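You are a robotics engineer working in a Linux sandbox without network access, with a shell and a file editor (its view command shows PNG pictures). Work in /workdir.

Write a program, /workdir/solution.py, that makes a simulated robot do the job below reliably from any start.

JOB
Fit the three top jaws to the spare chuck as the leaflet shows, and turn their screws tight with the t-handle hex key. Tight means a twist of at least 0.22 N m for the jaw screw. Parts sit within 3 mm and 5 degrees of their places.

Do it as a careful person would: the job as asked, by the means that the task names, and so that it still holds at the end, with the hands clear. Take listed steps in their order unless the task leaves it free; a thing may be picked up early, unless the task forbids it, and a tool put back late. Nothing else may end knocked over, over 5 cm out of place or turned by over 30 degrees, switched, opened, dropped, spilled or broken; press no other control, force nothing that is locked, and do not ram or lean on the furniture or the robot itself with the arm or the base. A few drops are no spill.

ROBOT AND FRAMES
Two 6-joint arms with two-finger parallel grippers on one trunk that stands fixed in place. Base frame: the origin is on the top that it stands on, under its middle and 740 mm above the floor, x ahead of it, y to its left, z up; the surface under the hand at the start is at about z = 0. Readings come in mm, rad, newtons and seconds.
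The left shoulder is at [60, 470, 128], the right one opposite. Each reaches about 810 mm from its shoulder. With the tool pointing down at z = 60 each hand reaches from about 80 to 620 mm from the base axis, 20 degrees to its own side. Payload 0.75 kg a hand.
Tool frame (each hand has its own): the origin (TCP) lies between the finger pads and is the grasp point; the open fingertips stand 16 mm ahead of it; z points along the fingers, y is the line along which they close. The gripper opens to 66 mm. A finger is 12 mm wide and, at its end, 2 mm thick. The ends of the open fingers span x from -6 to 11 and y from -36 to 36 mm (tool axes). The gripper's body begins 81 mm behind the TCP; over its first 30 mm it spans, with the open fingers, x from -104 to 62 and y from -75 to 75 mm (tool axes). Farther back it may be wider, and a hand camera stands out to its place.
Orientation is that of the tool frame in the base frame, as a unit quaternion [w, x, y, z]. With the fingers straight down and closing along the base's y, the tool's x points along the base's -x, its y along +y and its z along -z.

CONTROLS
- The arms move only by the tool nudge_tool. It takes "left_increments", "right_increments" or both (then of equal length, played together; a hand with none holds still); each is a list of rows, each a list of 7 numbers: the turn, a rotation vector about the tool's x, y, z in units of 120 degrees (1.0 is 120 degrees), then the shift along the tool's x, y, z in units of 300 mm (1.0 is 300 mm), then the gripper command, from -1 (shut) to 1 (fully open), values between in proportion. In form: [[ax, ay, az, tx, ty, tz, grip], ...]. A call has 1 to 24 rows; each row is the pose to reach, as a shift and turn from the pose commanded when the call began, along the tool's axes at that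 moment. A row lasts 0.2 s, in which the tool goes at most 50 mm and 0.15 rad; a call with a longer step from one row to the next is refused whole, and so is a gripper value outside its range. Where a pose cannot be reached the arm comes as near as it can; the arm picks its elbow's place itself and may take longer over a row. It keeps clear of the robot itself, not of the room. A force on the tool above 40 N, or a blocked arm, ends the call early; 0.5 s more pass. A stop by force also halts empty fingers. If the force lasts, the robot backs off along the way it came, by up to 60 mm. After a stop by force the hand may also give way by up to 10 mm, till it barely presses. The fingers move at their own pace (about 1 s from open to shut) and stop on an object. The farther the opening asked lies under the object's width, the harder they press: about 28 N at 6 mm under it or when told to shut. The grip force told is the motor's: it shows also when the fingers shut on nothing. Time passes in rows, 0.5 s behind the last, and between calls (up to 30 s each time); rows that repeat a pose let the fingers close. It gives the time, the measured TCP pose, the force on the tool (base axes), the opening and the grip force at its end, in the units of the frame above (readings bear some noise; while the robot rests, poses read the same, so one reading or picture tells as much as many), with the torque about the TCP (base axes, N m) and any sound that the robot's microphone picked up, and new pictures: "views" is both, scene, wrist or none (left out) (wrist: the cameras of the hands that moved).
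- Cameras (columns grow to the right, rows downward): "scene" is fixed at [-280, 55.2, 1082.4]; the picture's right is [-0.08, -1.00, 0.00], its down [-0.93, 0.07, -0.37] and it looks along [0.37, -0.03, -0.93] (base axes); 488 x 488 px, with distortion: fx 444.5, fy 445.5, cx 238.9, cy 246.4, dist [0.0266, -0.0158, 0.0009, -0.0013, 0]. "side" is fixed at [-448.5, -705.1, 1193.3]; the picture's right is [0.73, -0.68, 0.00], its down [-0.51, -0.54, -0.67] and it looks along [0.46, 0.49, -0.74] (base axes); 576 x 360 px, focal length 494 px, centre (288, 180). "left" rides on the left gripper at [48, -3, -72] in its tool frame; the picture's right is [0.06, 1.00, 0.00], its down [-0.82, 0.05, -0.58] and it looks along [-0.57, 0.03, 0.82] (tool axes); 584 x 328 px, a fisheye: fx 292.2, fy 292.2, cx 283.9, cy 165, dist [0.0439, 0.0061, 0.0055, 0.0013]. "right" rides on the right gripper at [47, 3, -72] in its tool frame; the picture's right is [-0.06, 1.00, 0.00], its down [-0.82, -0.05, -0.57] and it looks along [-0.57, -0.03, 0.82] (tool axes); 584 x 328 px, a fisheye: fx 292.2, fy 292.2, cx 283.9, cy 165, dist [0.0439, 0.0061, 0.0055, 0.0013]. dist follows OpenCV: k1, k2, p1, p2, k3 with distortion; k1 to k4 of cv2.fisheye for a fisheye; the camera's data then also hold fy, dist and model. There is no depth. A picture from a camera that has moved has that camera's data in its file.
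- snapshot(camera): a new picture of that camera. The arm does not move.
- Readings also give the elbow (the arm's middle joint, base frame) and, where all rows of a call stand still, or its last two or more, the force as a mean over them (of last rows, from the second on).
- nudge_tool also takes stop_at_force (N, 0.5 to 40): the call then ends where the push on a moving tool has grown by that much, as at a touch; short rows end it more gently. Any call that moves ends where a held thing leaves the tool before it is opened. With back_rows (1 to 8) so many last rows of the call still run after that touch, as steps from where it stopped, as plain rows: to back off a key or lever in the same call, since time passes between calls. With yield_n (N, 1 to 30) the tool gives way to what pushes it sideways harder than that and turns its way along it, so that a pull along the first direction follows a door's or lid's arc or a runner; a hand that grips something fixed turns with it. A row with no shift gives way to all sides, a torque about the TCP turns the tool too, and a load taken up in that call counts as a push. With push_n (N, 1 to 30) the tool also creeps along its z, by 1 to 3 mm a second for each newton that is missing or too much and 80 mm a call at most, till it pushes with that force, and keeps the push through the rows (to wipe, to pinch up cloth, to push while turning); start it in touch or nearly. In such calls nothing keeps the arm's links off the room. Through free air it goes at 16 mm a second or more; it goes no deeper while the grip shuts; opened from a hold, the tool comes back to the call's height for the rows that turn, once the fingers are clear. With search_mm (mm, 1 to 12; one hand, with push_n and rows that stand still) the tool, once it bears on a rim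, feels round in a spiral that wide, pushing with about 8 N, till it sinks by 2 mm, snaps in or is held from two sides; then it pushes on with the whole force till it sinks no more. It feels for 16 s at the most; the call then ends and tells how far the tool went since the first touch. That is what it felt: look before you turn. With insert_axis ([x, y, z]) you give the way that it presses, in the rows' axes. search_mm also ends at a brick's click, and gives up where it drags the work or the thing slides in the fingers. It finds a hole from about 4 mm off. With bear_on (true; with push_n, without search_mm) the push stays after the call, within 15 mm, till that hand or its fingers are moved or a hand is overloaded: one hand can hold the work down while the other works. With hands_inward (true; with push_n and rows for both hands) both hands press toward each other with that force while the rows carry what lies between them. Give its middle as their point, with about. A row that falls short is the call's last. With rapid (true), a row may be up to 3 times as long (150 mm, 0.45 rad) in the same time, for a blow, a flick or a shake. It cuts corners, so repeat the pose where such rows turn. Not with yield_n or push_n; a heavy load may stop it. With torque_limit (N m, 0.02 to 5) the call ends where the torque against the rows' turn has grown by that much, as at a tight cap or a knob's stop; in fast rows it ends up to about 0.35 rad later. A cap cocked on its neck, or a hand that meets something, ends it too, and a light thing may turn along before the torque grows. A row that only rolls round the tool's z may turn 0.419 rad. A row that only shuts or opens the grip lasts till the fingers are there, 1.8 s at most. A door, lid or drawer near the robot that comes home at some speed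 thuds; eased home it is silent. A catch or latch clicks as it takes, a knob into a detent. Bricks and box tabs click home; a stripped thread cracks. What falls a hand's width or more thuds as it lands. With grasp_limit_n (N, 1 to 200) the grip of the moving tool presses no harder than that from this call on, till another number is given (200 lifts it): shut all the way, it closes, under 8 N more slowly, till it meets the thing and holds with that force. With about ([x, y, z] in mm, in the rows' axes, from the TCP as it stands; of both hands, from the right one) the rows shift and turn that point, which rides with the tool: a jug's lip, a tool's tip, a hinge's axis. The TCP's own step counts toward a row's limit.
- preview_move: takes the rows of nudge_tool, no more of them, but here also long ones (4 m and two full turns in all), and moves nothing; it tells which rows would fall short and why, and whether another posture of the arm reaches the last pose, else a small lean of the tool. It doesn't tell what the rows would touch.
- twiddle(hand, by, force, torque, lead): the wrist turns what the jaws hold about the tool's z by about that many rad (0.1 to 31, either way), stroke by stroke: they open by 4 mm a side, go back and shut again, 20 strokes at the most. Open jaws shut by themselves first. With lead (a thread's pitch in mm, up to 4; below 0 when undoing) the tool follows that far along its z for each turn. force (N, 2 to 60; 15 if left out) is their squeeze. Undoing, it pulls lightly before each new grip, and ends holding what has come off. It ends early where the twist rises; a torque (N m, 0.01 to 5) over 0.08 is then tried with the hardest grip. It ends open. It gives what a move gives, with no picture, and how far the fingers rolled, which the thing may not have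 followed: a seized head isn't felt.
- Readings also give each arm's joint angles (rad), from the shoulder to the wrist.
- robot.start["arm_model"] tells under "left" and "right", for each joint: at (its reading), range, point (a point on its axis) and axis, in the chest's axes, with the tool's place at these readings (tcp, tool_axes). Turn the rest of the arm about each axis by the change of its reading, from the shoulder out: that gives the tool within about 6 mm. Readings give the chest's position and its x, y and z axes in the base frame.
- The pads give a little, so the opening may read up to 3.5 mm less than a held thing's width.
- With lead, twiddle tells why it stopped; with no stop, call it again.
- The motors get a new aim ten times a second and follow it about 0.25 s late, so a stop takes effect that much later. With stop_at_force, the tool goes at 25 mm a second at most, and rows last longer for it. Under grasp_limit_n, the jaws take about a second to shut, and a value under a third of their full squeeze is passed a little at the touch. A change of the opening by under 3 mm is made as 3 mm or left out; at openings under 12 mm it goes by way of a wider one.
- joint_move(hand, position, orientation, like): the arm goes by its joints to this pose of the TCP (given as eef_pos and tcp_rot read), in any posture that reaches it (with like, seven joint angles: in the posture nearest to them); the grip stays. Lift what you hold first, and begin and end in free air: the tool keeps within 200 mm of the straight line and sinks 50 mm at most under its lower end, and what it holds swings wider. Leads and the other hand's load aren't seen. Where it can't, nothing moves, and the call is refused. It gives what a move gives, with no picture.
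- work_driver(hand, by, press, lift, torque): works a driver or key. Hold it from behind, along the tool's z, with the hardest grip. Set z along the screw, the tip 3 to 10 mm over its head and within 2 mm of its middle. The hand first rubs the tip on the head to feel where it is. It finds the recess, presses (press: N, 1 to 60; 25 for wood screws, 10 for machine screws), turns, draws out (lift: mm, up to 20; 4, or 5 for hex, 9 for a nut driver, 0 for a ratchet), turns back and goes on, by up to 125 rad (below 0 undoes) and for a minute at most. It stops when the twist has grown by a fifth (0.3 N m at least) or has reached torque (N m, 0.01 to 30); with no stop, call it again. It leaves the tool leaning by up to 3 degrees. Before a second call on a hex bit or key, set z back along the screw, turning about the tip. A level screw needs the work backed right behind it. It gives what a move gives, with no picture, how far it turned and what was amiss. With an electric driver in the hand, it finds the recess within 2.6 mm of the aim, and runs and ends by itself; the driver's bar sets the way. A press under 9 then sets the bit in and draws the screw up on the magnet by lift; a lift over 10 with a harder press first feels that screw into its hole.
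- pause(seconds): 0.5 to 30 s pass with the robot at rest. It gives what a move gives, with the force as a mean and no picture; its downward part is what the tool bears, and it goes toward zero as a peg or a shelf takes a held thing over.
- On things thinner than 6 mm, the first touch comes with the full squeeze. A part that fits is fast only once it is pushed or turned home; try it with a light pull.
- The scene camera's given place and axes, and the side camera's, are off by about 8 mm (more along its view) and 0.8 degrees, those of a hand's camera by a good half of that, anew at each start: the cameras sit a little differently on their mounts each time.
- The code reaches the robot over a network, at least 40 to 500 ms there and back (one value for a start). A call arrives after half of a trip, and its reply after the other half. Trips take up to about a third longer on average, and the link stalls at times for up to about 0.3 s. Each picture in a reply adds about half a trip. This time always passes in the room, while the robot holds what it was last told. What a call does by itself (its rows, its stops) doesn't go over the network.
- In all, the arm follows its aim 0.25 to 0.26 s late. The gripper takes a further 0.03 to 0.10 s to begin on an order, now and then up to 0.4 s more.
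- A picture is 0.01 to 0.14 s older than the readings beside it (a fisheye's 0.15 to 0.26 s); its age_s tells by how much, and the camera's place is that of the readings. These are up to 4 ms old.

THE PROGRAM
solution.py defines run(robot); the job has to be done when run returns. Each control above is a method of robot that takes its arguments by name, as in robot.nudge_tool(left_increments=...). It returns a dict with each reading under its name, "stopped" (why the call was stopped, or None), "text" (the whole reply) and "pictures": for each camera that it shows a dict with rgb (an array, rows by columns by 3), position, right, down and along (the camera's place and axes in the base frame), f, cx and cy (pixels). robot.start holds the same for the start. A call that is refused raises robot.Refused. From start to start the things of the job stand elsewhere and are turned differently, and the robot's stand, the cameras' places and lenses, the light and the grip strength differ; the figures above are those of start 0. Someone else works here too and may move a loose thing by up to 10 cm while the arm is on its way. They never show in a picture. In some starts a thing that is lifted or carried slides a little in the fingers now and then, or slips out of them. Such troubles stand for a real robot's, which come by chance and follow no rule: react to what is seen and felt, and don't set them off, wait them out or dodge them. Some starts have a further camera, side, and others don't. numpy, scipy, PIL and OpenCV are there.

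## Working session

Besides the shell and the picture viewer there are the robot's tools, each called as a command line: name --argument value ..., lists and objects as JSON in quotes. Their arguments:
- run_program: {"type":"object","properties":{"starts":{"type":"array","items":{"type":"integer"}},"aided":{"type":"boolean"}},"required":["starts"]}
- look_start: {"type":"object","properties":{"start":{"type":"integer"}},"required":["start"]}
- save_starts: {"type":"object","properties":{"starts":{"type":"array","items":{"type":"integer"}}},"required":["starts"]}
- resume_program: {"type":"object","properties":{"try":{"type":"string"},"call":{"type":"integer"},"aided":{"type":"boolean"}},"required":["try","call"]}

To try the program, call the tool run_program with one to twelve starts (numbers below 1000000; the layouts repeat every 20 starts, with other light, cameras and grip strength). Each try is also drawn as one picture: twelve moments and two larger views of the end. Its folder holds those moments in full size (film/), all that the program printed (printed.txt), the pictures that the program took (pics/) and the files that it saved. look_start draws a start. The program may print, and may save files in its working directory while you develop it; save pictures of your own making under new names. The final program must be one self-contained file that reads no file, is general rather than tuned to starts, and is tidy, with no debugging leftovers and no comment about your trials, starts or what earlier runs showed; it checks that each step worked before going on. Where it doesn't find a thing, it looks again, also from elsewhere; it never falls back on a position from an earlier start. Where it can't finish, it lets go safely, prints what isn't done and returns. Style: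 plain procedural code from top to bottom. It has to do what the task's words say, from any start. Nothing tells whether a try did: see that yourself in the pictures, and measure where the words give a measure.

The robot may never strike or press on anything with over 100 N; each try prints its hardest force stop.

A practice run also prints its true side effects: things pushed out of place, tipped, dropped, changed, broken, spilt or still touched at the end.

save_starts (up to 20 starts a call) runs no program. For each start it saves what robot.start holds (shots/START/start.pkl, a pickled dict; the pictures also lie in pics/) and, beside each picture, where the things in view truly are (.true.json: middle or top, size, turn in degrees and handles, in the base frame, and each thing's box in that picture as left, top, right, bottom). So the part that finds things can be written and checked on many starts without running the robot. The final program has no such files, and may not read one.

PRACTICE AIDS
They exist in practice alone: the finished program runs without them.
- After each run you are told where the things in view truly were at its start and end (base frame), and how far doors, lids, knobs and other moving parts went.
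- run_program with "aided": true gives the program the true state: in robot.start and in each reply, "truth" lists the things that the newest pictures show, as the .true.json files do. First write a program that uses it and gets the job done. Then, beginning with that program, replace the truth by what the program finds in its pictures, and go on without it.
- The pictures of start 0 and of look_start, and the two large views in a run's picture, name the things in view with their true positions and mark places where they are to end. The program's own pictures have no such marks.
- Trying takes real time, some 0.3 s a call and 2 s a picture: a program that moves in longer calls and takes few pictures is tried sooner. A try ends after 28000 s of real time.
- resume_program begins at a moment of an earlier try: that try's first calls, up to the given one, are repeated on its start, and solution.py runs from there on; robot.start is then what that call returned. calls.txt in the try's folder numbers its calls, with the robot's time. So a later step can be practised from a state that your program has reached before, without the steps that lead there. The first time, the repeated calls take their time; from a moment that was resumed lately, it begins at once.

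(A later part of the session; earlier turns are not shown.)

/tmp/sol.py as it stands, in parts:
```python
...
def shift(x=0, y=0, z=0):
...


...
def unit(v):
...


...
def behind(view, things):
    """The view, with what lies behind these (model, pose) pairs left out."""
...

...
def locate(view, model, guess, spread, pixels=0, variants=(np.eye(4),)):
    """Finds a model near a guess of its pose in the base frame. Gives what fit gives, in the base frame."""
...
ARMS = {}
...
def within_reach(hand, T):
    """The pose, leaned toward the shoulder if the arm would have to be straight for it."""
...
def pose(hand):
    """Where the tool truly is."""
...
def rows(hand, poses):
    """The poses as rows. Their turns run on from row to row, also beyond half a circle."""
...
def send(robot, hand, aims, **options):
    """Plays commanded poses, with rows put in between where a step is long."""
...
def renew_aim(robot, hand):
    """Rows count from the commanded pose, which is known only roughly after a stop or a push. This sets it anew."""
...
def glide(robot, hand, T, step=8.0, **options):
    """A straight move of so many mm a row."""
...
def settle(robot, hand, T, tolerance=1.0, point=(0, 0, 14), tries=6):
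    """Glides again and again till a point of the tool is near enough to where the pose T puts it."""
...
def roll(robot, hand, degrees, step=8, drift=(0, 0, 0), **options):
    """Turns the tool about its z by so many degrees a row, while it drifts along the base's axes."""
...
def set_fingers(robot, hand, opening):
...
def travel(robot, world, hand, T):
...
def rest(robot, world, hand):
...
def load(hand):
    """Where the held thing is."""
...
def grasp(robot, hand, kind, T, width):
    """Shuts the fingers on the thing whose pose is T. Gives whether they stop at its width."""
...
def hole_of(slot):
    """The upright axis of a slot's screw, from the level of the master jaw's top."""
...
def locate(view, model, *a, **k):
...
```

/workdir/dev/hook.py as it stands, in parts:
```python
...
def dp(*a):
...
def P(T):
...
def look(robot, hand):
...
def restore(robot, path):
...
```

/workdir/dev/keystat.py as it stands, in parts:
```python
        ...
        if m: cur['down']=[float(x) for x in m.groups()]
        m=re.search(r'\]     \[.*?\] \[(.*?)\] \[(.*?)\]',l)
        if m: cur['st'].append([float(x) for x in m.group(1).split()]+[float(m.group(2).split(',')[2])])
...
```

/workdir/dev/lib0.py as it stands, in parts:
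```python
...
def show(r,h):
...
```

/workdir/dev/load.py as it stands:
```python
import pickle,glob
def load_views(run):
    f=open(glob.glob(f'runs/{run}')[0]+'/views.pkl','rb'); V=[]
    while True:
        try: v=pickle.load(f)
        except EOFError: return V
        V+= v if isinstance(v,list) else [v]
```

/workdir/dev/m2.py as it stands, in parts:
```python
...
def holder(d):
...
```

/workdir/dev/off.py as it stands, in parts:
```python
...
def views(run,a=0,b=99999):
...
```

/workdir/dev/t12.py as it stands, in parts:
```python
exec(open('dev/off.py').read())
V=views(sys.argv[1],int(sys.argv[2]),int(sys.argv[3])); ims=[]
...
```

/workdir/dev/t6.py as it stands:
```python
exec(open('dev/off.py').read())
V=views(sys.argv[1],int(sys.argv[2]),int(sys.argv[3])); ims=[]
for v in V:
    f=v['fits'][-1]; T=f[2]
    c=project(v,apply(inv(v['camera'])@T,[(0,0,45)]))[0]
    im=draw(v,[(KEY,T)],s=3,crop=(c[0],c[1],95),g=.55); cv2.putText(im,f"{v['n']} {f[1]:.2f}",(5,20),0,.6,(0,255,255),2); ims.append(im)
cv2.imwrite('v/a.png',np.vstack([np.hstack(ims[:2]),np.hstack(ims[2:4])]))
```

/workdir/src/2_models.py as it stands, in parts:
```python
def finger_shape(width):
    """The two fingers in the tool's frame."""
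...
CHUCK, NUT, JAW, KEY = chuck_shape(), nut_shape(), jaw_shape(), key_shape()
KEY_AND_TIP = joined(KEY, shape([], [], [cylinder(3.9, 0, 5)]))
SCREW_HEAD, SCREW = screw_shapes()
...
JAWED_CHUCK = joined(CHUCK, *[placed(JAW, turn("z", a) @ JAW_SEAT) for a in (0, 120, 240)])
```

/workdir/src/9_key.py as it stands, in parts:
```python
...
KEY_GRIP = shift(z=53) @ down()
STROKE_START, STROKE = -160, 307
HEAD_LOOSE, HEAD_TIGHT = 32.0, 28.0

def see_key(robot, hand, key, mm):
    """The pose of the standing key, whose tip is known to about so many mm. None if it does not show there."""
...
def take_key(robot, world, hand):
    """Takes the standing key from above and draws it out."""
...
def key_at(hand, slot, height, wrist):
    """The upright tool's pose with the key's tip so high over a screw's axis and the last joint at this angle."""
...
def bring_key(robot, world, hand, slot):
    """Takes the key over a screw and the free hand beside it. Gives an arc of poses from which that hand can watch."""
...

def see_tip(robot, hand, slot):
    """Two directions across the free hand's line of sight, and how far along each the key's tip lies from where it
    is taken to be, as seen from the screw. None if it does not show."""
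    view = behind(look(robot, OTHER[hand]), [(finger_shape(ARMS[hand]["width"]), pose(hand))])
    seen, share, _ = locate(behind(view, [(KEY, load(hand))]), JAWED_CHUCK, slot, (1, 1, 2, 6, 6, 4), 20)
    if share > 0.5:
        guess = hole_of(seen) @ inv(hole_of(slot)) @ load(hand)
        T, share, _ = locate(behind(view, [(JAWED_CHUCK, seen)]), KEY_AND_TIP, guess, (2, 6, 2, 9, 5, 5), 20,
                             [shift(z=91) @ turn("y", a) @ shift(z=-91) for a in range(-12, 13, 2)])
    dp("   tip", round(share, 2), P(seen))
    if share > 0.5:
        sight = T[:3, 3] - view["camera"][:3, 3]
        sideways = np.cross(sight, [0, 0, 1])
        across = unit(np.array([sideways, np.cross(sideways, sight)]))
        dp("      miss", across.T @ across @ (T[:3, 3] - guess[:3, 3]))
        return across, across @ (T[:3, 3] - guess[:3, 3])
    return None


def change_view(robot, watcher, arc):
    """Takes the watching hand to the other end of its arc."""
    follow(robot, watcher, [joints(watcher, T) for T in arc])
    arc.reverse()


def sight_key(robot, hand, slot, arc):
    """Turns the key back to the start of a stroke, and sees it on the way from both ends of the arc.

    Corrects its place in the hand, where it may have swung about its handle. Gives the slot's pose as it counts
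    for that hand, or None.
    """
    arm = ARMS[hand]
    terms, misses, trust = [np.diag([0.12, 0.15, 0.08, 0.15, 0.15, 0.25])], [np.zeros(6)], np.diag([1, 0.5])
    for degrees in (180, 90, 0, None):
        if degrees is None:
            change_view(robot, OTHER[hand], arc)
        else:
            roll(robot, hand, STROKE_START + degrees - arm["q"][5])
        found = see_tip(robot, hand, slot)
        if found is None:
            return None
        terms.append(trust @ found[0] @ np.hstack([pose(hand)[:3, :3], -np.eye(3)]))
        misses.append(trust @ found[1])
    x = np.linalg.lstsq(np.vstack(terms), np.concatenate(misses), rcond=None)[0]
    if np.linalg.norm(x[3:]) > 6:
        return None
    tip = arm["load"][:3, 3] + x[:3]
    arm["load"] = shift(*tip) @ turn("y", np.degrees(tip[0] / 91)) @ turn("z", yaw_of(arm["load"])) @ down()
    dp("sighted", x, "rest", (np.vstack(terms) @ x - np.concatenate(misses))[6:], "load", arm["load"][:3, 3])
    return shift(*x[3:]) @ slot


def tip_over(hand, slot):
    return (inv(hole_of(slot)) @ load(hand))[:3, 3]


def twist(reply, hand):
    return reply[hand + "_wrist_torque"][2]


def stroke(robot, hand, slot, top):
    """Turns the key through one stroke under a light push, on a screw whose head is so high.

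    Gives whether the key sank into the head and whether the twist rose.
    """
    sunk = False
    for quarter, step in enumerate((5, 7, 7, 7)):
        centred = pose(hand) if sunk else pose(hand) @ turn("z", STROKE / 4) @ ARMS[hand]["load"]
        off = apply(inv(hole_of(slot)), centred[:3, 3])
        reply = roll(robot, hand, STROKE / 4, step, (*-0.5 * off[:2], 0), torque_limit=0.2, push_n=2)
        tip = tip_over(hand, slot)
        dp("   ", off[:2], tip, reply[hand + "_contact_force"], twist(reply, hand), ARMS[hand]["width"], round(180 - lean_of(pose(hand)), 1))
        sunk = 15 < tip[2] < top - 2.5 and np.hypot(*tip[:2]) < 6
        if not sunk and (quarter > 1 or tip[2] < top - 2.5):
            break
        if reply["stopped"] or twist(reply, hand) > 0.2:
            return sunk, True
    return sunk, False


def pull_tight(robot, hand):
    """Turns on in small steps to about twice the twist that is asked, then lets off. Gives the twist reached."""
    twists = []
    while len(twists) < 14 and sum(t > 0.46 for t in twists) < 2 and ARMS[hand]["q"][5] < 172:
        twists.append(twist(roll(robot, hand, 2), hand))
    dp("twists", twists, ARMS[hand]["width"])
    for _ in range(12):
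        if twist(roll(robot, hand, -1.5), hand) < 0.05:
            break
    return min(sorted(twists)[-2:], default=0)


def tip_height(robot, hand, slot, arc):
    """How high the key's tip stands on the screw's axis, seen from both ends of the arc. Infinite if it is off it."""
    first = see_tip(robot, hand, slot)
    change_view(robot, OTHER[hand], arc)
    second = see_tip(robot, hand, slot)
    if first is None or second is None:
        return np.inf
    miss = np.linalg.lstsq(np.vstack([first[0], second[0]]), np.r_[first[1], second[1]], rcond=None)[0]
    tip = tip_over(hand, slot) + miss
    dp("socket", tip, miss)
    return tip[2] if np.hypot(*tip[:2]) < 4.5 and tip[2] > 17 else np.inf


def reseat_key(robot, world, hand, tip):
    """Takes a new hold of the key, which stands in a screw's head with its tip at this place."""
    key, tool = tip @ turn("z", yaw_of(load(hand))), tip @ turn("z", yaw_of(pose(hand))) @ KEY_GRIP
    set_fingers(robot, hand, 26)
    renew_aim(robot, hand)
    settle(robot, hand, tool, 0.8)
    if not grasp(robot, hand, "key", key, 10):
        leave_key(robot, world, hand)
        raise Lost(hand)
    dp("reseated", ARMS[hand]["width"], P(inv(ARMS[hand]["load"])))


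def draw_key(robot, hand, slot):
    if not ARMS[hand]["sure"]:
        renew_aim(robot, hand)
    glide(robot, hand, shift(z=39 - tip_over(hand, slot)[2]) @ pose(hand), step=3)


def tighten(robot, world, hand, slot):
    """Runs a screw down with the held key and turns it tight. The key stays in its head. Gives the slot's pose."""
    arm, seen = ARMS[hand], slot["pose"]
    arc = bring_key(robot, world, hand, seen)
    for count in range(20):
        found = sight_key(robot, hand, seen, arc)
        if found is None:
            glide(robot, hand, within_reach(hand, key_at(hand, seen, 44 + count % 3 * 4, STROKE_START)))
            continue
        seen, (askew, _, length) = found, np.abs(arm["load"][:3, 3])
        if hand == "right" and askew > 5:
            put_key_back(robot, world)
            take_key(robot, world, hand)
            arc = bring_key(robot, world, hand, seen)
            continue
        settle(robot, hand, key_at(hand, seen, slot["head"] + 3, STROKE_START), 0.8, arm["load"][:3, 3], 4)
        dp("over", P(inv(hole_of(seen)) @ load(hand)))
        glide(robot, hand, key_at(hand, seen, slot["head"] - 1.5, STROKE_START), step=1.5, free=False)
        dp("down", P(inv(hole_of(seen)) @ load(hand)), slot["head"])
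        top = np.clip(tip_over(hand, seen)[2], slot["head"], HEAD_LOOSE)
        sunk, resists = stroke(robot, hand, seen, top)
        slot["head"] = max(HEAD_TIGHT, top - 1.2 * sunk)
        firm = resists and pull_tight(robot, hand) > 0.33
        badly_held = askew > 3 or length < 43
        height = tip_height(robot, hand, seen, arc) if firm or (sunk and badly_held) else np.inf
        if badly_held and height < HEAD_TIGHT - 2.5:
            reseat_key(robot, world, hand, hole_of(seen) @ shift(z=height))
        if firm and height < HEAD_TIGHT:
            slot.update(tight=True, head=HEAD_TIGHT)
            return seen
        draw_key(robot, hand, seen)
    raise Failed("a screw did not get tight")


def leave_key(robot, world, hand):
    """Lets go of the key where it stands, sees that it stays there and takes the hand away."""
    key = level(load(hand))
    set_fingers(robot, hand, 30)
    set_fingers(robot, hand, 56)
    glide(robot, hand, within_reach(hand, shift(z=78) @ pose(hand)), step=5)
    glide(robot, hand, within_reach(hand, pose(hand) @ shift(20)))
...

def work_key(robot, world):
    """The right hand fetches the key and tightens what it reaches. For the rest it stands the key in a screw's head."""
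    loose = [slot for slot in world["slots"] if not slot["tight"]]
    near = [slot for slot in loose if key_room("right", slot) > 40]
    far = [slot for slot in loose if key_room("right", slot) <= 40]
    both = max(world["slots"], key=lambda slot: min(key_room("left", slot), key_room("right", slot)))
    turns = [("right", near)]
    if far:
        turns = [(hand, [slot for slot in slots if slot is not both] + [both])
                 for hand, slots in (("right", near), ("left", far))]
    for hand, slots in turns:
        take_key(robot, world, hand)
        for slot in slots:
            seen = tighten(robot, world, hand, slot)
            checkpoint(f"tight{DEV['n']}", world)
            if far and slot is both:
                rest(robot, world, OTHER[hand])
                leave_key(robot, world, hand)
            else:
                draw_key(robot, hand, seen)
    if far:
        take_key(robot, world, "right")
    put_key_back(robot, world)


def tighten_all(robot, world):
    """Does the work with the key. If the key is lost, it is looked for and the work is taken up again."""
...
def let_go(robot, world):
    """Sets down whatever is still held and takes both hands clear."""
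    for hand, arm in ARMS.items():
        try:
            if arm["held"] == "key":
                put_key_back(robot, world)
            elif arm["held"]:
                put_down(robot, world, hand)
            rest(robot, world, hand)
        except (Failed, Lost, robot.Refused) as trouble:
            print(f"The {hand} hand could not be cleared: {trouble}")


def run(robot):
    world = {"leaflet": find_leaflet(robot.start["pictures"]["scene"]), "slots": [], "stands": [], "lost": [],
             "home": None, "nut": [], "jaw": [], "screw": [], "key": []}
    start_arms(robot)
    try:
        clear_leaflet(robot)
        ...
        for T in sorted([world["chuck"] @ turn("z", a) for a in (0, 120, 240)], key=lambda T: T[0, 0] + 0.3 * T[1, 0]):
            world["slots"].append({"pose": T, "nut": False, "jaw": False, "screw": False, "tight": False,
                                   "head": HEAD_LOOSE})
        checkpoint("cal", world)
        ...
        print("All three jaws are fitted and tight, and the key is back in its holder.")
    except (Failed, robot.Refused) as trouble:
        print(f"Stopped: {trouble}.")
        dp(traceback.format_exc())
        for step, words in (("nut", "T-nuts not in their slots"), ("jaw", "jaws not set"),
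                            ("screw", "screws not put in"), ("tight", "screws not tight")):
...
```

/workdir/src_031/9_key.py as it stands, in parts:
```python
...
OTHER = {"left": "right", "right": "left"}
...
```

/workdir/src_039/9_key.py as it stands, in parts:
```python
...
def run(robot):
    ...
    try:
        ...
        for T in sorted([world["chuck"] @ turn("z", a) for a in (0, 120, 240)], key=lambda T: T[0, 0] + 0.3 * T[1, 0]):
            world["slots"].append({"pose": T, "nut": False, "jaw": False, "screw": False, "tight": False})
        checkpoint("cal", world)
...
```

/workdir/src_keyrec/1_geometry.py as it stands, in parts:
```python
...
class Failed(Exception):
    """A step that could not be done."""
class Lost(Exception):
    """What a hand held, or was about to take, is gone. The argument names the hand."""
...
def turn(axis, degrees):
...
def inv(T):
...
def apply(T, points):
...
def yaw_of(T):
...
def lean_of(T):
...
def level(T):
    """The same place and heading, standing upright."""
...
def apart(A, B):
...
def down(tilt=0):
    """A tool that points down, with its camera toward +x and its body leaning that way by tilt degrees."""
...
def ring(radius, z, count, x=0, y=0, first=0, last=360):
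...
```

```bash
cd /workdir && awk '/^\[(109[0-9]|11[0-5][0-9]) /' runs/049_start101/dev.txt | cut -c1-150 | grep -v "  tip\| miss" ; echo; awk '/^\[(11[0-6][0-9]) /' runs/044_start102/dev.txt | cut -c1-150| grep -v "  tip\| miss"; grep -E "start(101|102) (10[5-9]|11)" /tmp/heads.txt | cut -c5-; python3 dev/t6.py 049_start101 1114 1135
```

```text
[1094 1485s] arc 60 120
[1106 1501s] sighted [-0.1  0.3 -0.4 -0.1 -1.1 -0. ] rest [-0.  -0.  -0.  -0.  -0.   0.1  0.  -0. ] load [-0.3  0.3 48.1]
[1107 1502s] over (0.0,-0.5,31.0 yaw 73.8 lean 0.2)
[1108 1504s] down (0.4,-1.0,29.6 yaw 73.8 lean 0.0) 28.0
[1109 1507s]   STOP nudge_tool stopped in row 12 (left hand): the torque grew by the amount asked; the commanded pose is now the measured one
[1109 1507s]     [ 1.  -1.1] [ 0.2  0.2 27.6] [-0.5, 2.8, -2.6] -0.01 8.1 0.0
[1113 1510s] twists [0.06, 0.14, 0.56, 0.59] 8.3
[1121 1519s] socket [-1.  -0.  29.6] [-1.2  0.   1.8]
[1135 1541s] sighted [-0.  -0.2  0.3  0.4 -0.6  0. ] rest [ 0.  -0.1 -0.   0.  -0.  -0.   0.   0.1] load [-0.3  0.1 48.4]
[1139 1546s] over (0.6,0.2,32.3 yaw 73.8 lean 0.3)
[1140 1547s] down (-0.8,-0.8,29.6 yaw 73.8 lean 0.1) 29.629868417435887
[1141 1550s]   STOP nudge_tool stopped in row 13 (left hand): the torque grew by the amount asked; the commanded pose is now the measured one
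[1141 1550s]     [-0.4 -1.1] [-0.3  0.5 25.4] [0.0, 2.0, -1.6] -0.04 8.1 0.3
[1144 1553s] twists [0.11, 0.5, 0.68] 8.3
[1152 1561s] socket [-0.5  0.3 24.1] [-0.3 -0.1 -1.4]
[1152 1561s] checkpoint tight1152

[1109 1508s] sighted [-0.4  0.1 -0.3  0.1  0.4 -0. ] rest [ 0.  -0.1 -0.1 -0.1  0.   0.1 -0.  -0. ] load [-0.3  0.3 50.9]
[1113 1513s] over (0.6,0.2,30.5 yaw 87.5 lean 0.2)
[1114 1514s] down (0.4,-0.6,28.0 yaw 87.4 lean 0.1) 28.0
[1115 1516s]   STOP nudge_tool stopped in row 7 (left hand): the torque grew by the amount asked; the commanded pose is now the measured one
[1115 1516s]     [ 0.8 -0.6] [ 0.7 -0.6 27.2] [0.0, 2.1, -1.7] 0.02 8.8 0.4
[1120 1520s] twists [0.01, -0.01, 0.29, 0.52, 0.58] 8.8
[1127 1528s] socket [ 1.  -1.3 30. ] [ 0.4 -0.7  2.8]
[1141 1550s] sighted [ 0.8 -0.4  0.7  0.4 -0.6  0.1] rest [-0.  -0.1  0.   0.   0.   0.4  0.1 -0.4] load [ 0.5 -0.1 51.6]
[1145 1554s] over (0.1,1.1,30.8 yaw 87.5 lean 0.1)
[1146 1556s] down (-1.1,0.0,28.5 yaw 87.5 lean 0.5) 28.0
[1147 1560s]     [-1.7  0.3] [-3.4  0.2 28.6] [-1.2, 0.5, 6.4] 0.03 8.8 0.2
[1148 1562s]     [-3.3  0.9] [-1.1  0.8 28.4] [-1.1, 2.0, -0.4] -0.03 8.8 0.2
[1149 1565s]     [-0.5  0.8] [-0.  -0.6 27.3] [-1.7, 3.1, 5.6] 0.05 8.8 0.6
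[1163 1584s] sighted [-0.1  0.1 -0.3 -0.3  0.3 -0.1] rest [ 0.1 -0.4 -0.2 -0.2  0.2 -0.2  0.1  0.7] load [ 0.4  0.  51.4]
[1167 1589s] over (-0.6,0.4,31.0 yaw 87.5 lean 0.1)
[1168 1590s] down (0.1,-1.1,29.1 yaw 87.6 lean 0.6) 28.485723546946417
[1169 1593s]   STOP nudge_tool stopped in row 9 (left hand): the torque grew by the amount asked; the commanded pose is now the measured one
[1169 1593s]     [-0.3 -0.8] [ 0.4 -0.9 25.1] [0.1, 1.2, -0.9] 0.05 8.8 0.3
start101 1062 head 28.4 x [ 1.1 -0.3 -0.6] z 27.8 sh [0. 0. 0. 0.] res 0.1 down [1.1, -0.3, 27.2] end 23.2 IN
start101 1106 head 28.0 x [ 0. -0. -0.] z 28.0 sh [0. 0. 0. 0.] res 0.0 down [0.4, -1.0, 29.6] end 27.6 
start101 1135 head 29.6 x [ 0.1  0.2 -2.2] z 27.4 sh [0. 0. 0. 0.] res 0.6 down [-0.8, -0.8, 29.6] end 25.4 IN
start102 1067 head 28.7 x [-0.1  2.  -1.3] z 27.4 sh [0.73 0.75 0.73 0.  ] res 0.7 down [0.7, -0.2, 27.2] end 25.1 IN
start102 1109 head 28.0 x [0. 0. 0.] z 28.0 sh [0. 0. 0. 0.] res 0.0 down [0.4, -0.6, 28.0] end 27.2 
start102 1141 head 28.0 x [0. 0. 0.] z 28.0 sh [0. 0. 0. 0.] res 0.0 down [-1.1, 0.0, 28.5] end 27.3 
start102 1163 head 28.5 x [-0.1 -0.  -1. ] z 27.5 sh [0. 0. 0. 0.] res 0.0 down [0.1, -1.1, 29.1] end 25.1 IN
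start102 1080 head 31.7 x [-0.2  0.4 -0.6] z 31.1 sh [0.86 0.79 0.84 0.72] res 0.1 down [0.1, -0.1, 30.5] end 24.6 IN
start102 1109 head 30.5 x [-0.3  0.2 -0.3] z 30.2 sh [0.82 0.83 0.82 0.7 ] res 0.1 down [0.1, 0.1, 29.8] end 24.0 IN
start102 1132 head 29.3 x [ 0.3  0.8 -0.3] z 29.0 sh [0.71 0.71 0.69 0.79] res 0.1 down [1.3, -0.2, 28.7] end 22.6 IN
start102 1155 head 28.1 x [-0. -0.  0.] z 28.1 sh [0. 0. 0. 0.] res 0.0 down [0.5, -0.4, 27.8] end 25.6 IN
start102 1199 head 27.8 x [-0.  0.  0.] z 27.8 sh [0. 0. 0. 0.] res 0.0 down [0.8, -1.4, 28.9] end 27.4 
```

View /workdir/v/a.png

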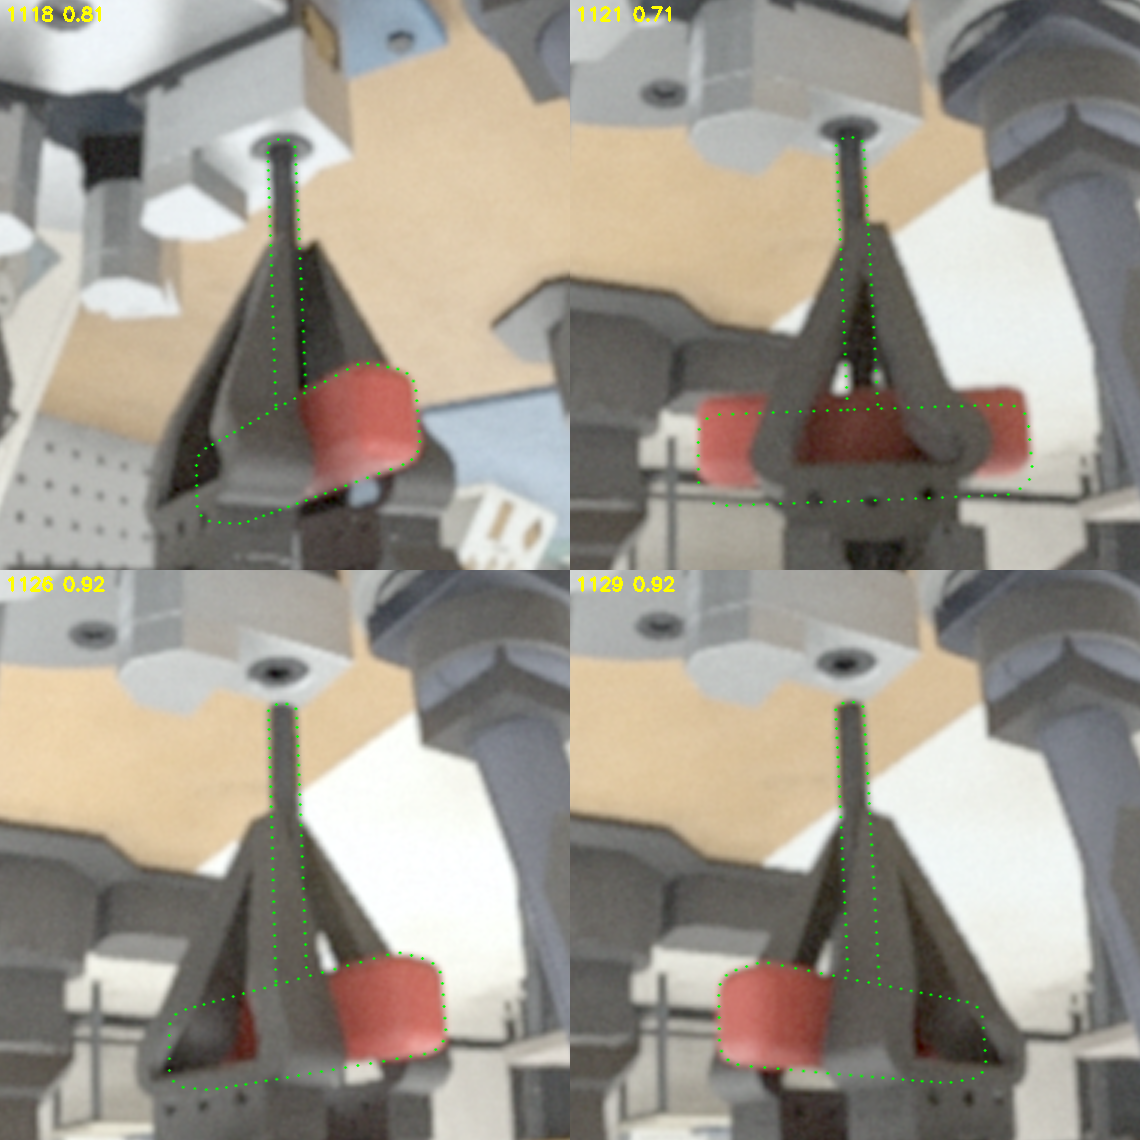

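```bash
cd /workdir && python3 - <<'E'
import re,glob,numpy as np
R=[]
for d in sorted(glob.glob('runs/04[49]_*')):
    for l in open(d+'/dev.txt'):
        m=re.search(r'rest \[(.*?)\]',l)
        if m: R.append((np.abs([float(x) for x in m.group(1).split()]).max(),d[5:],l[:6]))
r=np.array([x[0] for x in R]); print(len(r),np.histogram(r,[0,.15,.25,.35,.45,.55,.65,.75,.85,1.05,1.5,9])); print([x for x in R if x[0]>.55])
E
grep -n "head\b\|HEAD_" src/[1-8]*.py dev/hook.py | grep -v SCREW_HEAD | head
```

```text
257 (array([138,  81,  10,   5,   3,   1,   4,   2,   3,   6,   4]), array([0.  , 0.15, 0.25, 0.35, 0.45, 0.55, 0.65, 0.75, 0.85, 1.05, 1.5 ,
       9.  ]))
[(np.float64(0.8), '044_start102', '[681 8'), (np.float64(1.4), '044_start102', '[727 9'), (np.float64(0.7), '044_start102', '[1163 '), (np.float64(0.6), '044_start91', '[855 1'), (np.float64(1.2), '049_start100', '[1119 '), (np.float64(1.1), '049_start101', '[993 1'), (np.float64(1.1), '049_start101', '[1203 '), (np.float64(1.2), '049_start101', '[1215 '), (np.float64(0.7), '049_start103', '[863 1'), (np.float64(2.8), '049_start105', '[725 1'), (np.float64(1.0), '049_start105', '[997 1'), (np.float64(0.7), '049_start105', '[1134 '), (np.float64(0.7), '049_start107', '[782 9'), (np.float64(1.1), '049_start107', '[1208 '), (np.float64(1.5), '049_start108', '[995 1'), (np.float64(1.0), '049_start108', '[1194 '), (np.float64(1.9), '049_start111', '[666 1'), (np.float64(0.9), '049_start111', '[710 1'), (np.float64(0.8), '049_start111', '[938 1'), (np.float64(4.3), '049_start111', '[1477 ')]
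src/2_models.py:67:    """The head alone and the whole screw. Origin: the tip."""
src/2_models.py:68:    head = shape([drum(7.9, 20, 29.9)], [ring(7.9, 30, 24), ring(4.3, 30, 12)], [cylinder(8, 20, 30)])
src/2_models.py:69:    return head, joined(head, shape([drum(4.7, 0, 21)], [], [cylinder(4.8, 0, 20.5)]))
src/8_screws.py:28:    """Grips by the head, from all sides, with which the hand can bring a screw to its hole."""
dev/hook.py:48:        for s in state["slots"]: s.setdefault("head", HEAD_LOOSE)
```

```bash
cd /workdir && cp -r src src_049 && cat > dev/t13.py <<'E'
exec(open('dev/off.py').read())
import re
def head_in(v):
    seen=v['fits'][0][2]; T=v['fits'][-1][2]; h=hole_of(seen)
    H,share,I=locate(behind(v,[(JAWED_CHUCK,shift(z=-2)@seen),(KEY,T)]),SCREW_HEAD,h,(.5,.5,.5,2,2,2),4)
    sight=T[:3,3]-v['camera'][:3,3]; s=np.cross(sight,[0,0,1]); A=unit(np.array([s,np.cross(s,sight)]))
    return A,A@((H-h)@[0,0,30,1])[:3],share
out=[]
for d in sys.argv[1:]:
    run=d.replace('runs/','').rstrip('/')
    L=open(d+'/dev.txt').read().split('\n'); rows=[]; cur=None
    for l in L:
        m=re.search(r'\[(\d+) .*sighted .* load \[(.*)\]',l)
        if m: n=int(m.group(1)); ld=[float(x) for x in m.group(2).split()]
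        m=re.search(r'\] down \(([-\d.]+),([-\d.]+),([-\d.]+).*\) ([\d.]+)',l)
        if m: cur={'run':run,'n':n,'load':ld,'down':[float(x) for x in m.groups()[:3]],'head':30,'st':[]}; rows.append(cur)
        m=re.search(r'\]     \[.*?\] \[(.*?)\] \[(.*?)\]',l)
        if m: cur['st'].append([float(x) for x in m.group(1).split()])
    if not rows: continue
    V=[v for v in views(run,rows[0]['n']-12) if len(v['fits'])>=2]
    for r in rows:
        G=[v for v in V if v['n']<=r['n']][-4:]
        F=[head_in(v) for v in G]; K=[f for f in F if f[2]>.5]
        A=np.vstack([np.diag([.2,.2,.05])]+[f[0] for f in K]); b=np.concatenate([np.zeros(3)]+[f[1] for f in K])
        x=np.linalg.lstsq(A,b,rcond=None)[0]
        r.update(x=x,res=A@x-b,shares=[f[2] for f in F]); out.append(r)
        print(run,r['n'],'x',x[:2].round(1),'z',round(r['head']+x[2],1),'sh',np.round(r['shares'],2),'res',np.abs(r['res'][3:]).max(initial=0).round(1),'down',r['down'],'end',r['st'][-1][2],'IN' if r['st'][-1][2]<28+x[2] else '')
pickle.dump(out,open('/tmp/heads.pkl','wb'))
E
python3 dev/t13.py runs/049_* runs/044_* runs/043_* > /tmp/heads.txt; grep -E "049_start(107|100|104)" /tmp/heads.txt | cut -c5-; python3 - <<'E'
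import pickle,numpy as np
R=pickle.load(open('/tmp/heads.pkl','rb')); R=[r for r in R if abs(r['load'][0])<3 and r['load'][2]>42]
ok=np.array([r['st'][-1][2]<28+r['x'][2] for r in R])
for name,off in (('nominal',np.array([np.hypot(*r['down'][:2]) for r in R])),('head',np.array([np.hypot(*(r['down'][:2]-r['x'][:2])) for r in R]))):
    print(name)
    for a,b in ((0,.5),(.5,1),(1,1.5),(1.5,2),(2,2.5),(2.5,3),(3,9)):
        k=(off>=a)&(off<b); print(' ',a,b,k.sum(),round(ok[k].mean(),2) if k.any() else '')
print(np.histogram([30+r['x'][2] for r in R],np.arange(25,34,.5))); print(np.histogram(np.concatenate([r['shares'] for r in R]),np.arange(0,1.01,.1))[0]); print(np.percentile([np.abs(r['res'][3:]).max(initial=0) for r in R],[50,90,97,100]))
E
```

```text
start100 621 x [-0.2 -0.9] z 30.5 sh [0.62 0.74 0.71 0.66] res 0.1 down [0.3, 0.5, 31.9] end 30.9 
start100 641 x [ 0.  -1.1] z 29.9 sh [0.64 0.66 0.63 0.72] res 0.1 down [0.2, 0.0, 30.4] end 24.6 IN
start100 662 x [-0.2 -1.5] z 29.0 sh [0.78 0.75 0.81 0.69] res 0.3 down [0.0, 0.2, 29.6] end 23.0 IN
start100 683 x [-0.2 -1.9] z 27.9 sh [0.69 0.7  0.68 0.7 ] res 0.4 down [1.2, -0.1, 29.0] end 24.8 IN
start100 706 x [-0.4 -0.9] z 27.5 sh [0.83 0.82 0.75 0.68] res 0.4 down [-0.5, 0.1, 27.4] end 25.6 
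start100 756 x [-0.4 -0.1] z 31.0 sh [0.68 0.7  0.8  0.77] res 0.1 down [0.4, 1.7, 33.2] end 31.5 
start100 776 x [-0.4 -0.1] z 30.6 sh [0.73 0.75 0.72 0.72] res 0.1 down [-0.5, 0.2, 31.5] end 25.6 IN
start100 801 x [-0.4  0.1] z 29.6 sh [0.72 0.77 0.78 0.77] res 0.1 down [0.3, 0.2, 30.3] end 24.5 IN
start100 822 x [-0.1  0.4] z 28.2 sh [0.7  0.76 0.78 0.67] res 0.2 down [-0.2, -0.2, 27.3] end 23.2 IN
start100 843 x [-0.4 -0.1] z 27.6 sh [0.78 0.74 0.8  0.82] res 0.3 down [0.0, 0.1, 27.1] end 23.3 IN
start100 923 x [ 0.3 -0. ] z 31.4 sh [0.79 0.83 0.77 0.65] res 0.3 down [0.3, -0.3, 31.4] end 30.3 
start100 943 x [0.5 0. ] z 30.8 sh [0.64 0.61 0.66 0.81] res 0.2 down [0.4, -0.1, 31.2] end 29.8 
start100 963 x [0.5 0.2] z 30.1 sh [0.84 0.81 0.81 0.66] res 0.1 down [0.2, -0.4, 31.1] end 23.9 IN
start100 984 x [0.7 0.1] z 29.5 sh [0.68 0.63 0.62 0.76] res 0.2 down [-0.0, -0.1, 30.1] end 23.2 IN
start100 1005 x [0.6 0. ] z 28.3 sh [0.89 0.82 0.82 0.7 ] res 0.4 down [0.0, -0.4, 28.8] end 24.1 IN
start100 1053 x [-0.7  0.8] z 27.6 sh [0.91 0.88 0.86 0.73] res 0.5 down [-0.0, -0.5, 28.0] end 24.1 IN
start104 669 x [ 0.6 -0.5] z 30.5 sh [0.67 0.58 0.7  0.57] res 0.1 down [1.1, 0.1, 31.9] end 26.3 IN
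start104 689 x [ 0.1 -0.6] z 29.6 sh [0.66 0.64 0.7  0.72] res 0.1 down [0.2, 0.6, 30.1] end 25.1 IN
start104 710 x [ 0.4 -0.8] z 28.7 sh [0.6  0.6  0.57 0.62] res 0.1 down [1.3, 1.1, 30.6] end 23.6 IN
start104 733 x [-0.1 -1.4] z 27.6 sh [0.67 0.67 0.69 0.77] res 0.5 down [-0.2, -0.2, 29.5] end 27.3 
start104 755 x [ 0.  -0.5] z 27.3 sh [0.8  0.77 0.82 0.69] res 0.4 down [0.5, -0.1, 28.5] end 25.5 
start104 791 x [-0.1 -1.4] z 27.5 sh [0.7  0.62 0.53 0.78] res 0.8 down [0.4, 0.1, 28.1] end 27.0 
start104 843 x [-0.4 -0.5] z 30.9 sh [0.7  0.69 0.7  0.69] res 0.2 down [0.2, 0.4, 31.7] end 25.8 IN
start104 863 x [-0.4 -0.6] z 29.6 sh [0.68 0.68 0.66 0.71] res 0.2 down [1.0, 1.2, 32.0] end 25.3 IN
start104 886 x [-1.  -0.2] z 29.0 sh [0.62 0.57 0.6  0.57] res 0.1 down [-0.0, 0.5, 28.2] end 24.1 IN
start104 906 x [-0.6 -0.7] z 27.8 sh [0.64 0.67 0.77 0.77] res 0.3 down [0.3, 0.1, 27.9] end 23.3 IN
start104 977 x [ 0.4 -0.2] z 31.4 sh [0.78 0.8  0.76 0.71] res 0.3 down [-0.2, -1.3, 30.6] end 25.3 IN
start104 1000 x [0.9 0.8] z 30.1 sh [0.65 0.67 0.65 0.77] res 0.1 down [0.2, -0.2, 29.2] end 24.2 IN
start104 1020 x [1.1 0.6] z 29.1 sh [0.73 0.76 0.79 0.74] res 0.2 down [0.2, -0.0, 29.3] end 23.0 IN
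start104 1041 x [0.2 0.6] z 28.4 sh [0.71 0.59 0.72 0.82] res 0.5 down [-0.1, 0.1, 25.2] end 22.9 IN
start104 1094 x [-0.5  0.6] z 27.8 sh [0.83 0.77 0.76 0.76] res 0.2 down [0.3, -1.4, 29.6] end 27.1 
start104 1115 x [-0.6  0.8] z 28.0 sh [0.64 0.65 0.67 0.76] res 0.4 down [-0.0, 0.5, 27.6] end 25.7 IN
start107 760 x [ 0.  -0.6] z 30.7 sh [0.72 0.41 0.49 0.63] res 0.0 down [-0.1, 0.1, 31.6] end 25.7 IN
start107 782 x [ 0.4 -1. ] z 30.0 sh [0.63 0.66 0.61 0.74] res 0.1 down [-0.0, 0.8, 29.9] end 23.3 IN
start107 805 x [ 0.2 -0.7] z 29.2 sh [0.69 0.79 0.78 0.62] res 0.2 down [-1.1, 0.1, 28.4] end 23.4 IN
start107 828 x [ 0.6 -0.6] z 28.8 sh [0.66 0.6  0.54 0.77] res 0.9 down [0.0, 0.6, 27.5] end 23.0 IN
start107 876 x [0.  0.3] z 31.2 sh [0.77 0.74 0.78 0.78] res 0.1 down [-0.2, 0.9, 31.9] end 26.1 IN
start107 899 x [-0.2  0.8] z 30.3 sh [0.72 0.72 0.71 0.68] res 0.2 down [-0.6, 2.5, 31.8] end 30.1 
start107 921 x [-0.3  0. ] z 29.5 sh [0.72 0.76 0.78 0.69] res 0.1 down [0.6, 1.0, 30.9] end 23.2 IN
start107 942 x [-0.5  1.3] z 29.4 sh [0.69 0.66 0.63 0.63] res 0.1 down [-0.1, 1.8, 30.2] end 28.2 
start107 962 x [-0.1  0.9] z 28.5 sh [0.8  0.78 0.75 0.67] res 0.4 down [-1.3, 0.8, 30.3] end 23.2 IN
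start107 983 x [-0.1  1. ] z 28.5 sh [0.54 0.67 0.6  0.83] res 0.3 down [-0.1, 0.8, 28.4] end 27.7 
start107 1005 x [0. 1.] z 28.2 sh [0.82 0.77 0.8  0.68] res 0.1 down [-0.5, 0.2, 31.3] end 26.3 
start107 1087 x [0.2 0.1] z 31.2 sh [0.89 0.81 0.81 0.75] res 0.3 down [0.9, -0.6, 31.4] end 25.8 IN
start107 1110 x [0.6 0.9] z 30.0 sh [0.68 0.68 0.67 0.8 ] res 0.1 down [-0.1, 0.1, 30.3] end 24.6 IN
start107 1131 x [0.9 0.8] z 29.1 sh [0.75 0.79 0.79 0.67] res 0.1 down [0.5, 0.4, 28.5] end 24.1 IN
start107 1152 x [0.5 0.8] z 28.4 sh [0.71 0.72 0.72 0.87] res 0.3 down [-0.3, -0.8, 28.0] end 23.3 IN
start107 1188 x [0.4 0.3] z 28.0 sh [0.85 0.88 0.82 0.72] res 0.7 down [0.2, -1.0, 28.9] end 28.4 
start107 1208 x [0.6 0.3] z 28.5 sh [0.64 0.75 0.69 0.88] res 0.4 down [0.7, 0.4, 26.5] end 23.9 IN
start107 1260 x [-0.6  0.7] z 27.7 sh [0.76 0.82 0.81 0.77] res 0.1 down [-0.7, -0.3, 28.3] end 26.3 
nominal
  0 0.5 96 0.83
  0.5 1 182 0.74
  1 1.5 94 0.61
  1.5 2 28 0.43
  2 2.5 7 0.43
  2.5 3 4 0.25
  3 9 1 0.0
head
  0 0.5 53 0.85
  0.5 1 119 0.76
  1 1.5 111 0.81
  1.5 2 60 0.7
  2 2.5 35 0.34
  2.5 3 17 0.35
  3 9 17 0.12
(array([ 0,  0,  0,  0, 15, 50, 68, 46, 33, 51, 54, 38, 57,  0,  0,  0,  0]), array([25. , 25.5, 26. , 26.5, 27. , 27.5, 28. , 28.5, 29. , 29.5, 30. ,
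       30.5, 31. , 31.5, 32. , 32.5, 33. , 33.5]))
[  0   0   0   4   8  72 554 736 270   4]
[0.22394589 0.53198408 0.72569163 0.98169753]
```

```bash
cd /workdir && python3 - <<'E'
p='src/9_key.py'; s=open(p).read()
def rep(a,b,new):
    global s
    i=s.index(a); j=s.index(b,i); s=s[:i]+new+s[j:]
s=s.replace('HEAD_LOOSE, HEAD_TIGHT = 32.0, 28.0','HEAD_TIGHT, SOCKET_DEPTH, HOLDER_DEPTH = 27.7, 5.2, 31')
rep('def see_tip','def change_view','''def see_tip(robot, hand, slot):
    """Looks at the key and the screw with the free hand. Gives None if the key does not show.

    Else it gives two directions across the line of sight, and how far along them the key's tip lies from where it is
    taken to be, and the screw's head (None if hidden) from 30 mm up the hole's axis.
    """
    view = behind(look(robot, OTHER[hand]), [(finger_shape(ARMS[hand]["width"]), pose(hand))])
    seen, share, _ = locate(behind(view, [(KEY, load(hand))]), JAWED_CHUCK, slot, (1, 1, 2, 6, 6, 4), 20)
    if share < 0.5:
        return None
    hole = hole_of(seen)
    guess = hole @ inv(hole_of(slot)) @ load(hand)
    key, share, _ = locate(behind(view, [(JAWED_CHUCK, seen)]), KEY_AND_TIP, guess, (2, 6, 2, 9, 5, 5), 20,
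                           [shift(z=91) @ turn("y", a) @ shift(z=-91) for a in range(-12, 13, 2)])
    dp("   tip", round(share, 2), P(seen), (key - guess)[:3, 3])
    if share < 0.5:
        return None
    head, share, _ = locate(behind(view, [(JAWED_CHUCK, shift(z=-2) @ seen), (KEY, key)]), SCREW_HEAD, hole,
                            (0.5, 0.5, 0.5, 2, 2, 2), 4)
    sight = key[:3, 3] - view["camera"][:3, 3]
    sideways = np.cross(sight, [0, 0, 1])
    across = unit(np.array([sideways, np.cross(sideways, sight)]))
    return across, across @ (key - guess)[:3, 3], across @ apply(head - hole, (0, 0, 30)) if share > 0.5 else None


def solve(equations):
    """The least-squares solution of (matrix, values) pairs, and the most that it leaves over in any but the first."""
    A, b = (np.concatenate(part) for part in zip(*equations))
    x = np.linalg.lstsq(A, b, rcond=None)[0]
    return x, np.abs(A @ x - b)[len(x):].max(initial=0)


''')
rep('def sight_key','def tip_over','''def sight_key(robot, hand, slot, arc):
    """Turns the key back to the start of a stroke, and sees it on the way from both ends of the arc.

    Corrects its place in the hand, where it may have slid or swung about its handle. Gives the slot's pose as it counts
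    for that hand and the place of the screw's head from there. Gives None if the pictures do not agree.
    """
    arm, trust = ARMS[hand], np.diag([1, 0.5])
    tips = [(np.diag([0.12, 0.15, 0.08, 0.15, 0.15, 0.25]), np.zeros(6))]
    heads = [(np.diag([0.2, 0.2, 0.05]), np.zeros(3))]
    for degrees in (180, 90, 0, None):
        if degrees is None:
            change_view(robot, OTHER[hand], arc)
        else:
            roll(robot, hand, STROKE_START + degrees - arm["q"][5])
        found = see_tip(robot, hand, slot)
        if found is None:
            return None
        across, tip, head = found
        tips.append((trust @ across @ np.hstack([pose(hand)[:3, :3], -np.eye(3)]), trust @ tip))
        if head is not None:
            heads.append((across, head))
    (x, left_over), head = solve(tips), solve(heads)[0] + (0, 0, 30)
    if np.linalg.norm(x[3:]) > 6:
        return None
    tip = arm["load"][:3, 3] + x[:3]
    arm["load"] = shift(*tip) @ turn("y", np.degrees(tip[0] / 91)) @ turn("z", yaw_of(arm["load"])) @ down()
    dp("sighted", x, "rest", round(left_over, 2), "head", head, len(heads) - 1, "load", arm["load"][:3, 3])
    return (shift(*x[3:]) @ slot, head) if left_over < 0.65 and len(heads) > 1 else None


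def find_tip(robot, hand, slot, arc):
    """Sights the key, from other heights too, till the pictures agree. Gives what sight_key gives."""
    for height in (40, 44, 50, 42, 47, 54, 39, 45):
        found = sight_key(robot, hand, slot, arc)
        if found:
            return found
        glide(robot, hand, within_reach(hand, key_at(hand, slot, height, STROKE_START)))
    return None


''')
rep('def stroke','def pull_tight','''def set_key_on(robot, hand, slot, head):
    """Brings the key's tip down on the middle of a screw's head."""
    aim = shift(*head[:2]) @ slot
    for _ in range(3):
        settle(robot, hand, key_at(hand, aim, head[2] + 3.5, STROKE_START), 0.8, ARMS[hand]["load"][:3, 3], 4)
        dp("over", P(inv(hole_of(aim)) @ load(hand)))
        glide(robot, hand, key_at(hand, aim, head[2] - 1.5, STROKE_START), step=1.5, free=False)
        dp("down", P(inv(hole_of(aim)) @ load(hand)), round(head[2], 1))
        if np.hypot(*tip_over(hand, aim)[:2]) < 1.5:
            return


def stroke(robot, hand, slot, head):
    """Turns the key through one stroke under a light push. Gives whether it sank into the head and the twist rose."""
    sunk = False
    for quarter, step in enumerate((5, 7, 7, 7)):
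        coming = pose(hand) @ turn("z", STROKE / 4) @ ARMS[hand]["load"]
        off = apply(inv(hole_of(slot)), pose(hand)[:3, 3] if sunk else coming[:3, 3] - head)
        reply = roll(robot, hand, STROKE / 4, step, (*-0.5 * off[:2], 0), torque_limit=0.2, push_n=2)
        tip = tip_over(hand, slot)
        dp("   ", off[:2], tip, reply[hand + "_contact_force"], twist(reply, hand), ARMS[hand]["width"], round(180 - lean_of(pose(hand)), 1))
        depth = head[2] - tip[2]
        sunk = 2 < depth < 14 and np.hypot(*tip[:2]) < 6
        if reply["stopped"] or twist(reply, hand) > 0.2:
            return sunk, True
        if not sunk and (quarter > 1 or depth > 2):
            break
    return sunk, False


''')
rep('def tip_height','def reseat_key','''def tip_height(robot, hand, slot, arc):
    """How high the key's tip stands on the screw's axis, seen from both ends of the arc. Infinite if it is off it."""
    first = see_tip(robot, hand, slot)
    change_view(robot, OTHER[hand], arc)
    second = see_tip(robot, hand, slot)
    if first is None or second is None:
        return np.inf
    tip = tip_over(hand, slot) + solve([first[:2], second[:2]])[0]
    dp("socket", tip)
    return tip[2] if np.hypot(*tip[:2]) < 4.5 and tip[2] > 17 else np.inf


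def in_socket(hand, slot, height=HEAD_TIGHT - SOCKET_DEPTH):
    """The pose of the held key if it stands upright in the screw's head."""
    return hole_of(slot) @ shift(z=height) @ turn("z", yaw_of(load(hand)))


''')
rep('def reseat_key','def draw_key','''def reseat_key(robot, world, hand, key):
    """Takes a new hold of the key, which stands in a screw's head with this pose."""
    tool = shift(*key[:3, 3]) @ turn("z", yaw_of(pose(hand))) @ KEY_GRIP
    set_fingers(robot, hand, 26)
    renew_aim(robot, hand)
    settle(robot, hand, tool, 0.8)
    if not grasp(robot, hand, "key", key, 10):
        leave_key(robot, world, hand, key)
        raise Lost(hand)
    dp("reseated", ARMS[hand]["width"], P(inv(ARMS[hand]["load"])))


''')
rep('def tighten(','def work_key','''def tighten(robot, world, hand, slot):
    """Runs a screw down with the held key and turns it tight. The key stays in its head. Gives the slot's pose.

    A key that has slid in the fingers is taken anew: in the screw's head, or in its holder if it has slid far.
    """
    arm, seen = ARMS[hand], slot["pose"]
    arc = bring_key(robot, world, hand, seen)
    for _ in range(25):
        found = find_tip(robot, hand, seen, arc)
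        if found is None:
            raise Failed("the key's tip does not show")
        seen, head = found
        askew, length = np.hypot(*arm["load"][:2, 3]), arm["load"][2, 3]
        if hand == "right" and (askew > 5 or length < 42):
            put_key_back(robot, world)
            take_key(robot, world, hand)
            arc = bring_key(robot, world, hand, seen)
            continue
        slid = askew > 2 or length < 49.5
        set_key_on(robot, hand, seen, head)
        sunk, resists = stroke(robot, hand, seen, head)
        if resists and pull_tight(robot, hand) > 0.33 and head[2] < HEAD_TIGHT + 2:
            slot["tight"] = True
            send(robot, hand, [arm["aim"]] * 10, push_n=3)
            dp("seated", tip_over(hand, seen))
            if slid:
                reseat_key(robot, world, hand, in_socket(hand, seen))
            return seen
        if sunk and slid:
            height = tip_height(robot, hand, seen, arc)
            if height < head[2] - 3.5:
                reseat_key(robot, world, hand, in_socket(hand, seen, height))
        draw_key(robot, hand, seen)
    raise Failed("a screw did not get tight")


def leave_key(robot, world, hand, key):
    """Lets go of the key, which stands with this pose, sees that it stays there and takes the hand away."""
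    set_fingers(robot, hand, 30)
    set_fingers(robot, hand, 56)
    glide(robot, hand, within_reach(hand, shift(z=key[2, 3] + 131 - pose(hand)[2, 3]) @ pose(hand)), step=5)
    glide(robot, hand, within_reach(hand, pose(hand) @ shift(20)))
    if see_key(robot, hand, key, 3) is None:
        raise Lost(hand)
    world["key"] = [key]
    rest(robot, world, hand)


def put_key_back(robot, world):
    """Sights the key over the chuck and stands it in its holder. Where it is held up, it sights it anew."""
    hand, arm, home = "right", ARMS["right"], level(world["home"])
    slot = min(world["slots"], key=lambda slot: apart(hole_of(slot["pose"]), home))["pose"]
    for x, y in [(0, 0), (0, 0), *ring(1.5, 0, 6)[:, :2]]:
        arc = bring_key(robot, world, hand, slot)
        for _ in range(2):
            slot, _ = find_tip(robot, hand, slot, arc) or (slot, None)
        rest(robot, world, "left")
        for place in (home, home @ turn("z", 180)):
            if travel(robot, world, hand, place @ shift(z=HOLDER_DEPTH + 19) @ inv(arm["load"])):
                break
        else:
            break
        settle(robot, hand, place @ shift(x, y, HOLDER_DEPTH + 11) @ inv(arm["load"]), 0.8, arm["load"][:3, 3], 4)
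        for height in (HOLDER_DEPTH - 7, max(1, HOLDER_DEPTH + 18 - arm["load"][2, 3])):
            glide(robot, hand, place @ shift(x, y, height) @ inv(arm["load"]), step=2, free=False)
            dp("home", round(height), P(inv(place) @ load(hand)))
            if (inv(place) @ load(hand))[2, 3] > height + 4:
                break
        else:
            leave_key(robot, world, hand, place)
            return
        glide(robot, hand, place @ shift(z=HOLDER_DEPTH + 19) @ inv(arm["load"]), step=3)
    raise Failed("the key could not be put back")


''')
s=s.replace("                leave_key(robot, world, hand)\n            else:","                leave_key(robot, world, hand, in_socket(hand, seen))\n            else:")
s=s.replace('''            world["slots"].append({"pose": T, "nut": False, "jaw": False, "screw": False, "tight": False,
                                   "head": HEAD_LOOSE})''','''            world["slots"].append({"pose": T, "nut": False, "jaw": False, "screw": False, "tight": False})''')
s=s.replace('''        except (Failed, Lost, robot.Refused) as trouble:
            print(f"The {hand} hand could not be cleared: {trouble}")''','''        except (Failed, robot.Refused) as trouble:
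            print(f"The {hand} hand could not be cleared: {trouble}.")
        except Lost:
            print(f"What the {hand} hand held is not in its place.")''')
open(p,'w').write(s)
p='dev/hook.py'; s=open(p).read()
s=s.replace('''        for s in state["slots"]: s.setdefault("head", HEAD_LOOSE)\n''','')
open(p,'w').write(s)
E
grep -n "^def apply" -A2 src/1_geometry.py; grep "checkpoint screw2" runs/049_start110/dev.txt runs/049_start111/dev.txt; grep "checkpoint tight" runs/049_start111/dev.txt
cat > dev/r7.py <<'E'
def main(robot):
    world = restore(robot, "/workdir/runs/049_start110/ck_screw2.pkl")
    tighten_all(robot, world)
    print("DONE")
E
./build.sh dev/r4.py dev/r7.py
```

```text
45:def apply(T, points):
46-    return np.asarray(points, float) @ T[:3, :3].T + T[:3, 3]
47-
runs/049_start110/dev.txt:[661 925s] checkpoint screw2
runs/049_start111/dev.txt:[631 966s] checkpoint screw2
[756 1205s] checkpoint tight756
[876 1430s] checkpoint tight876
python3.13: No module named pyflakes
```

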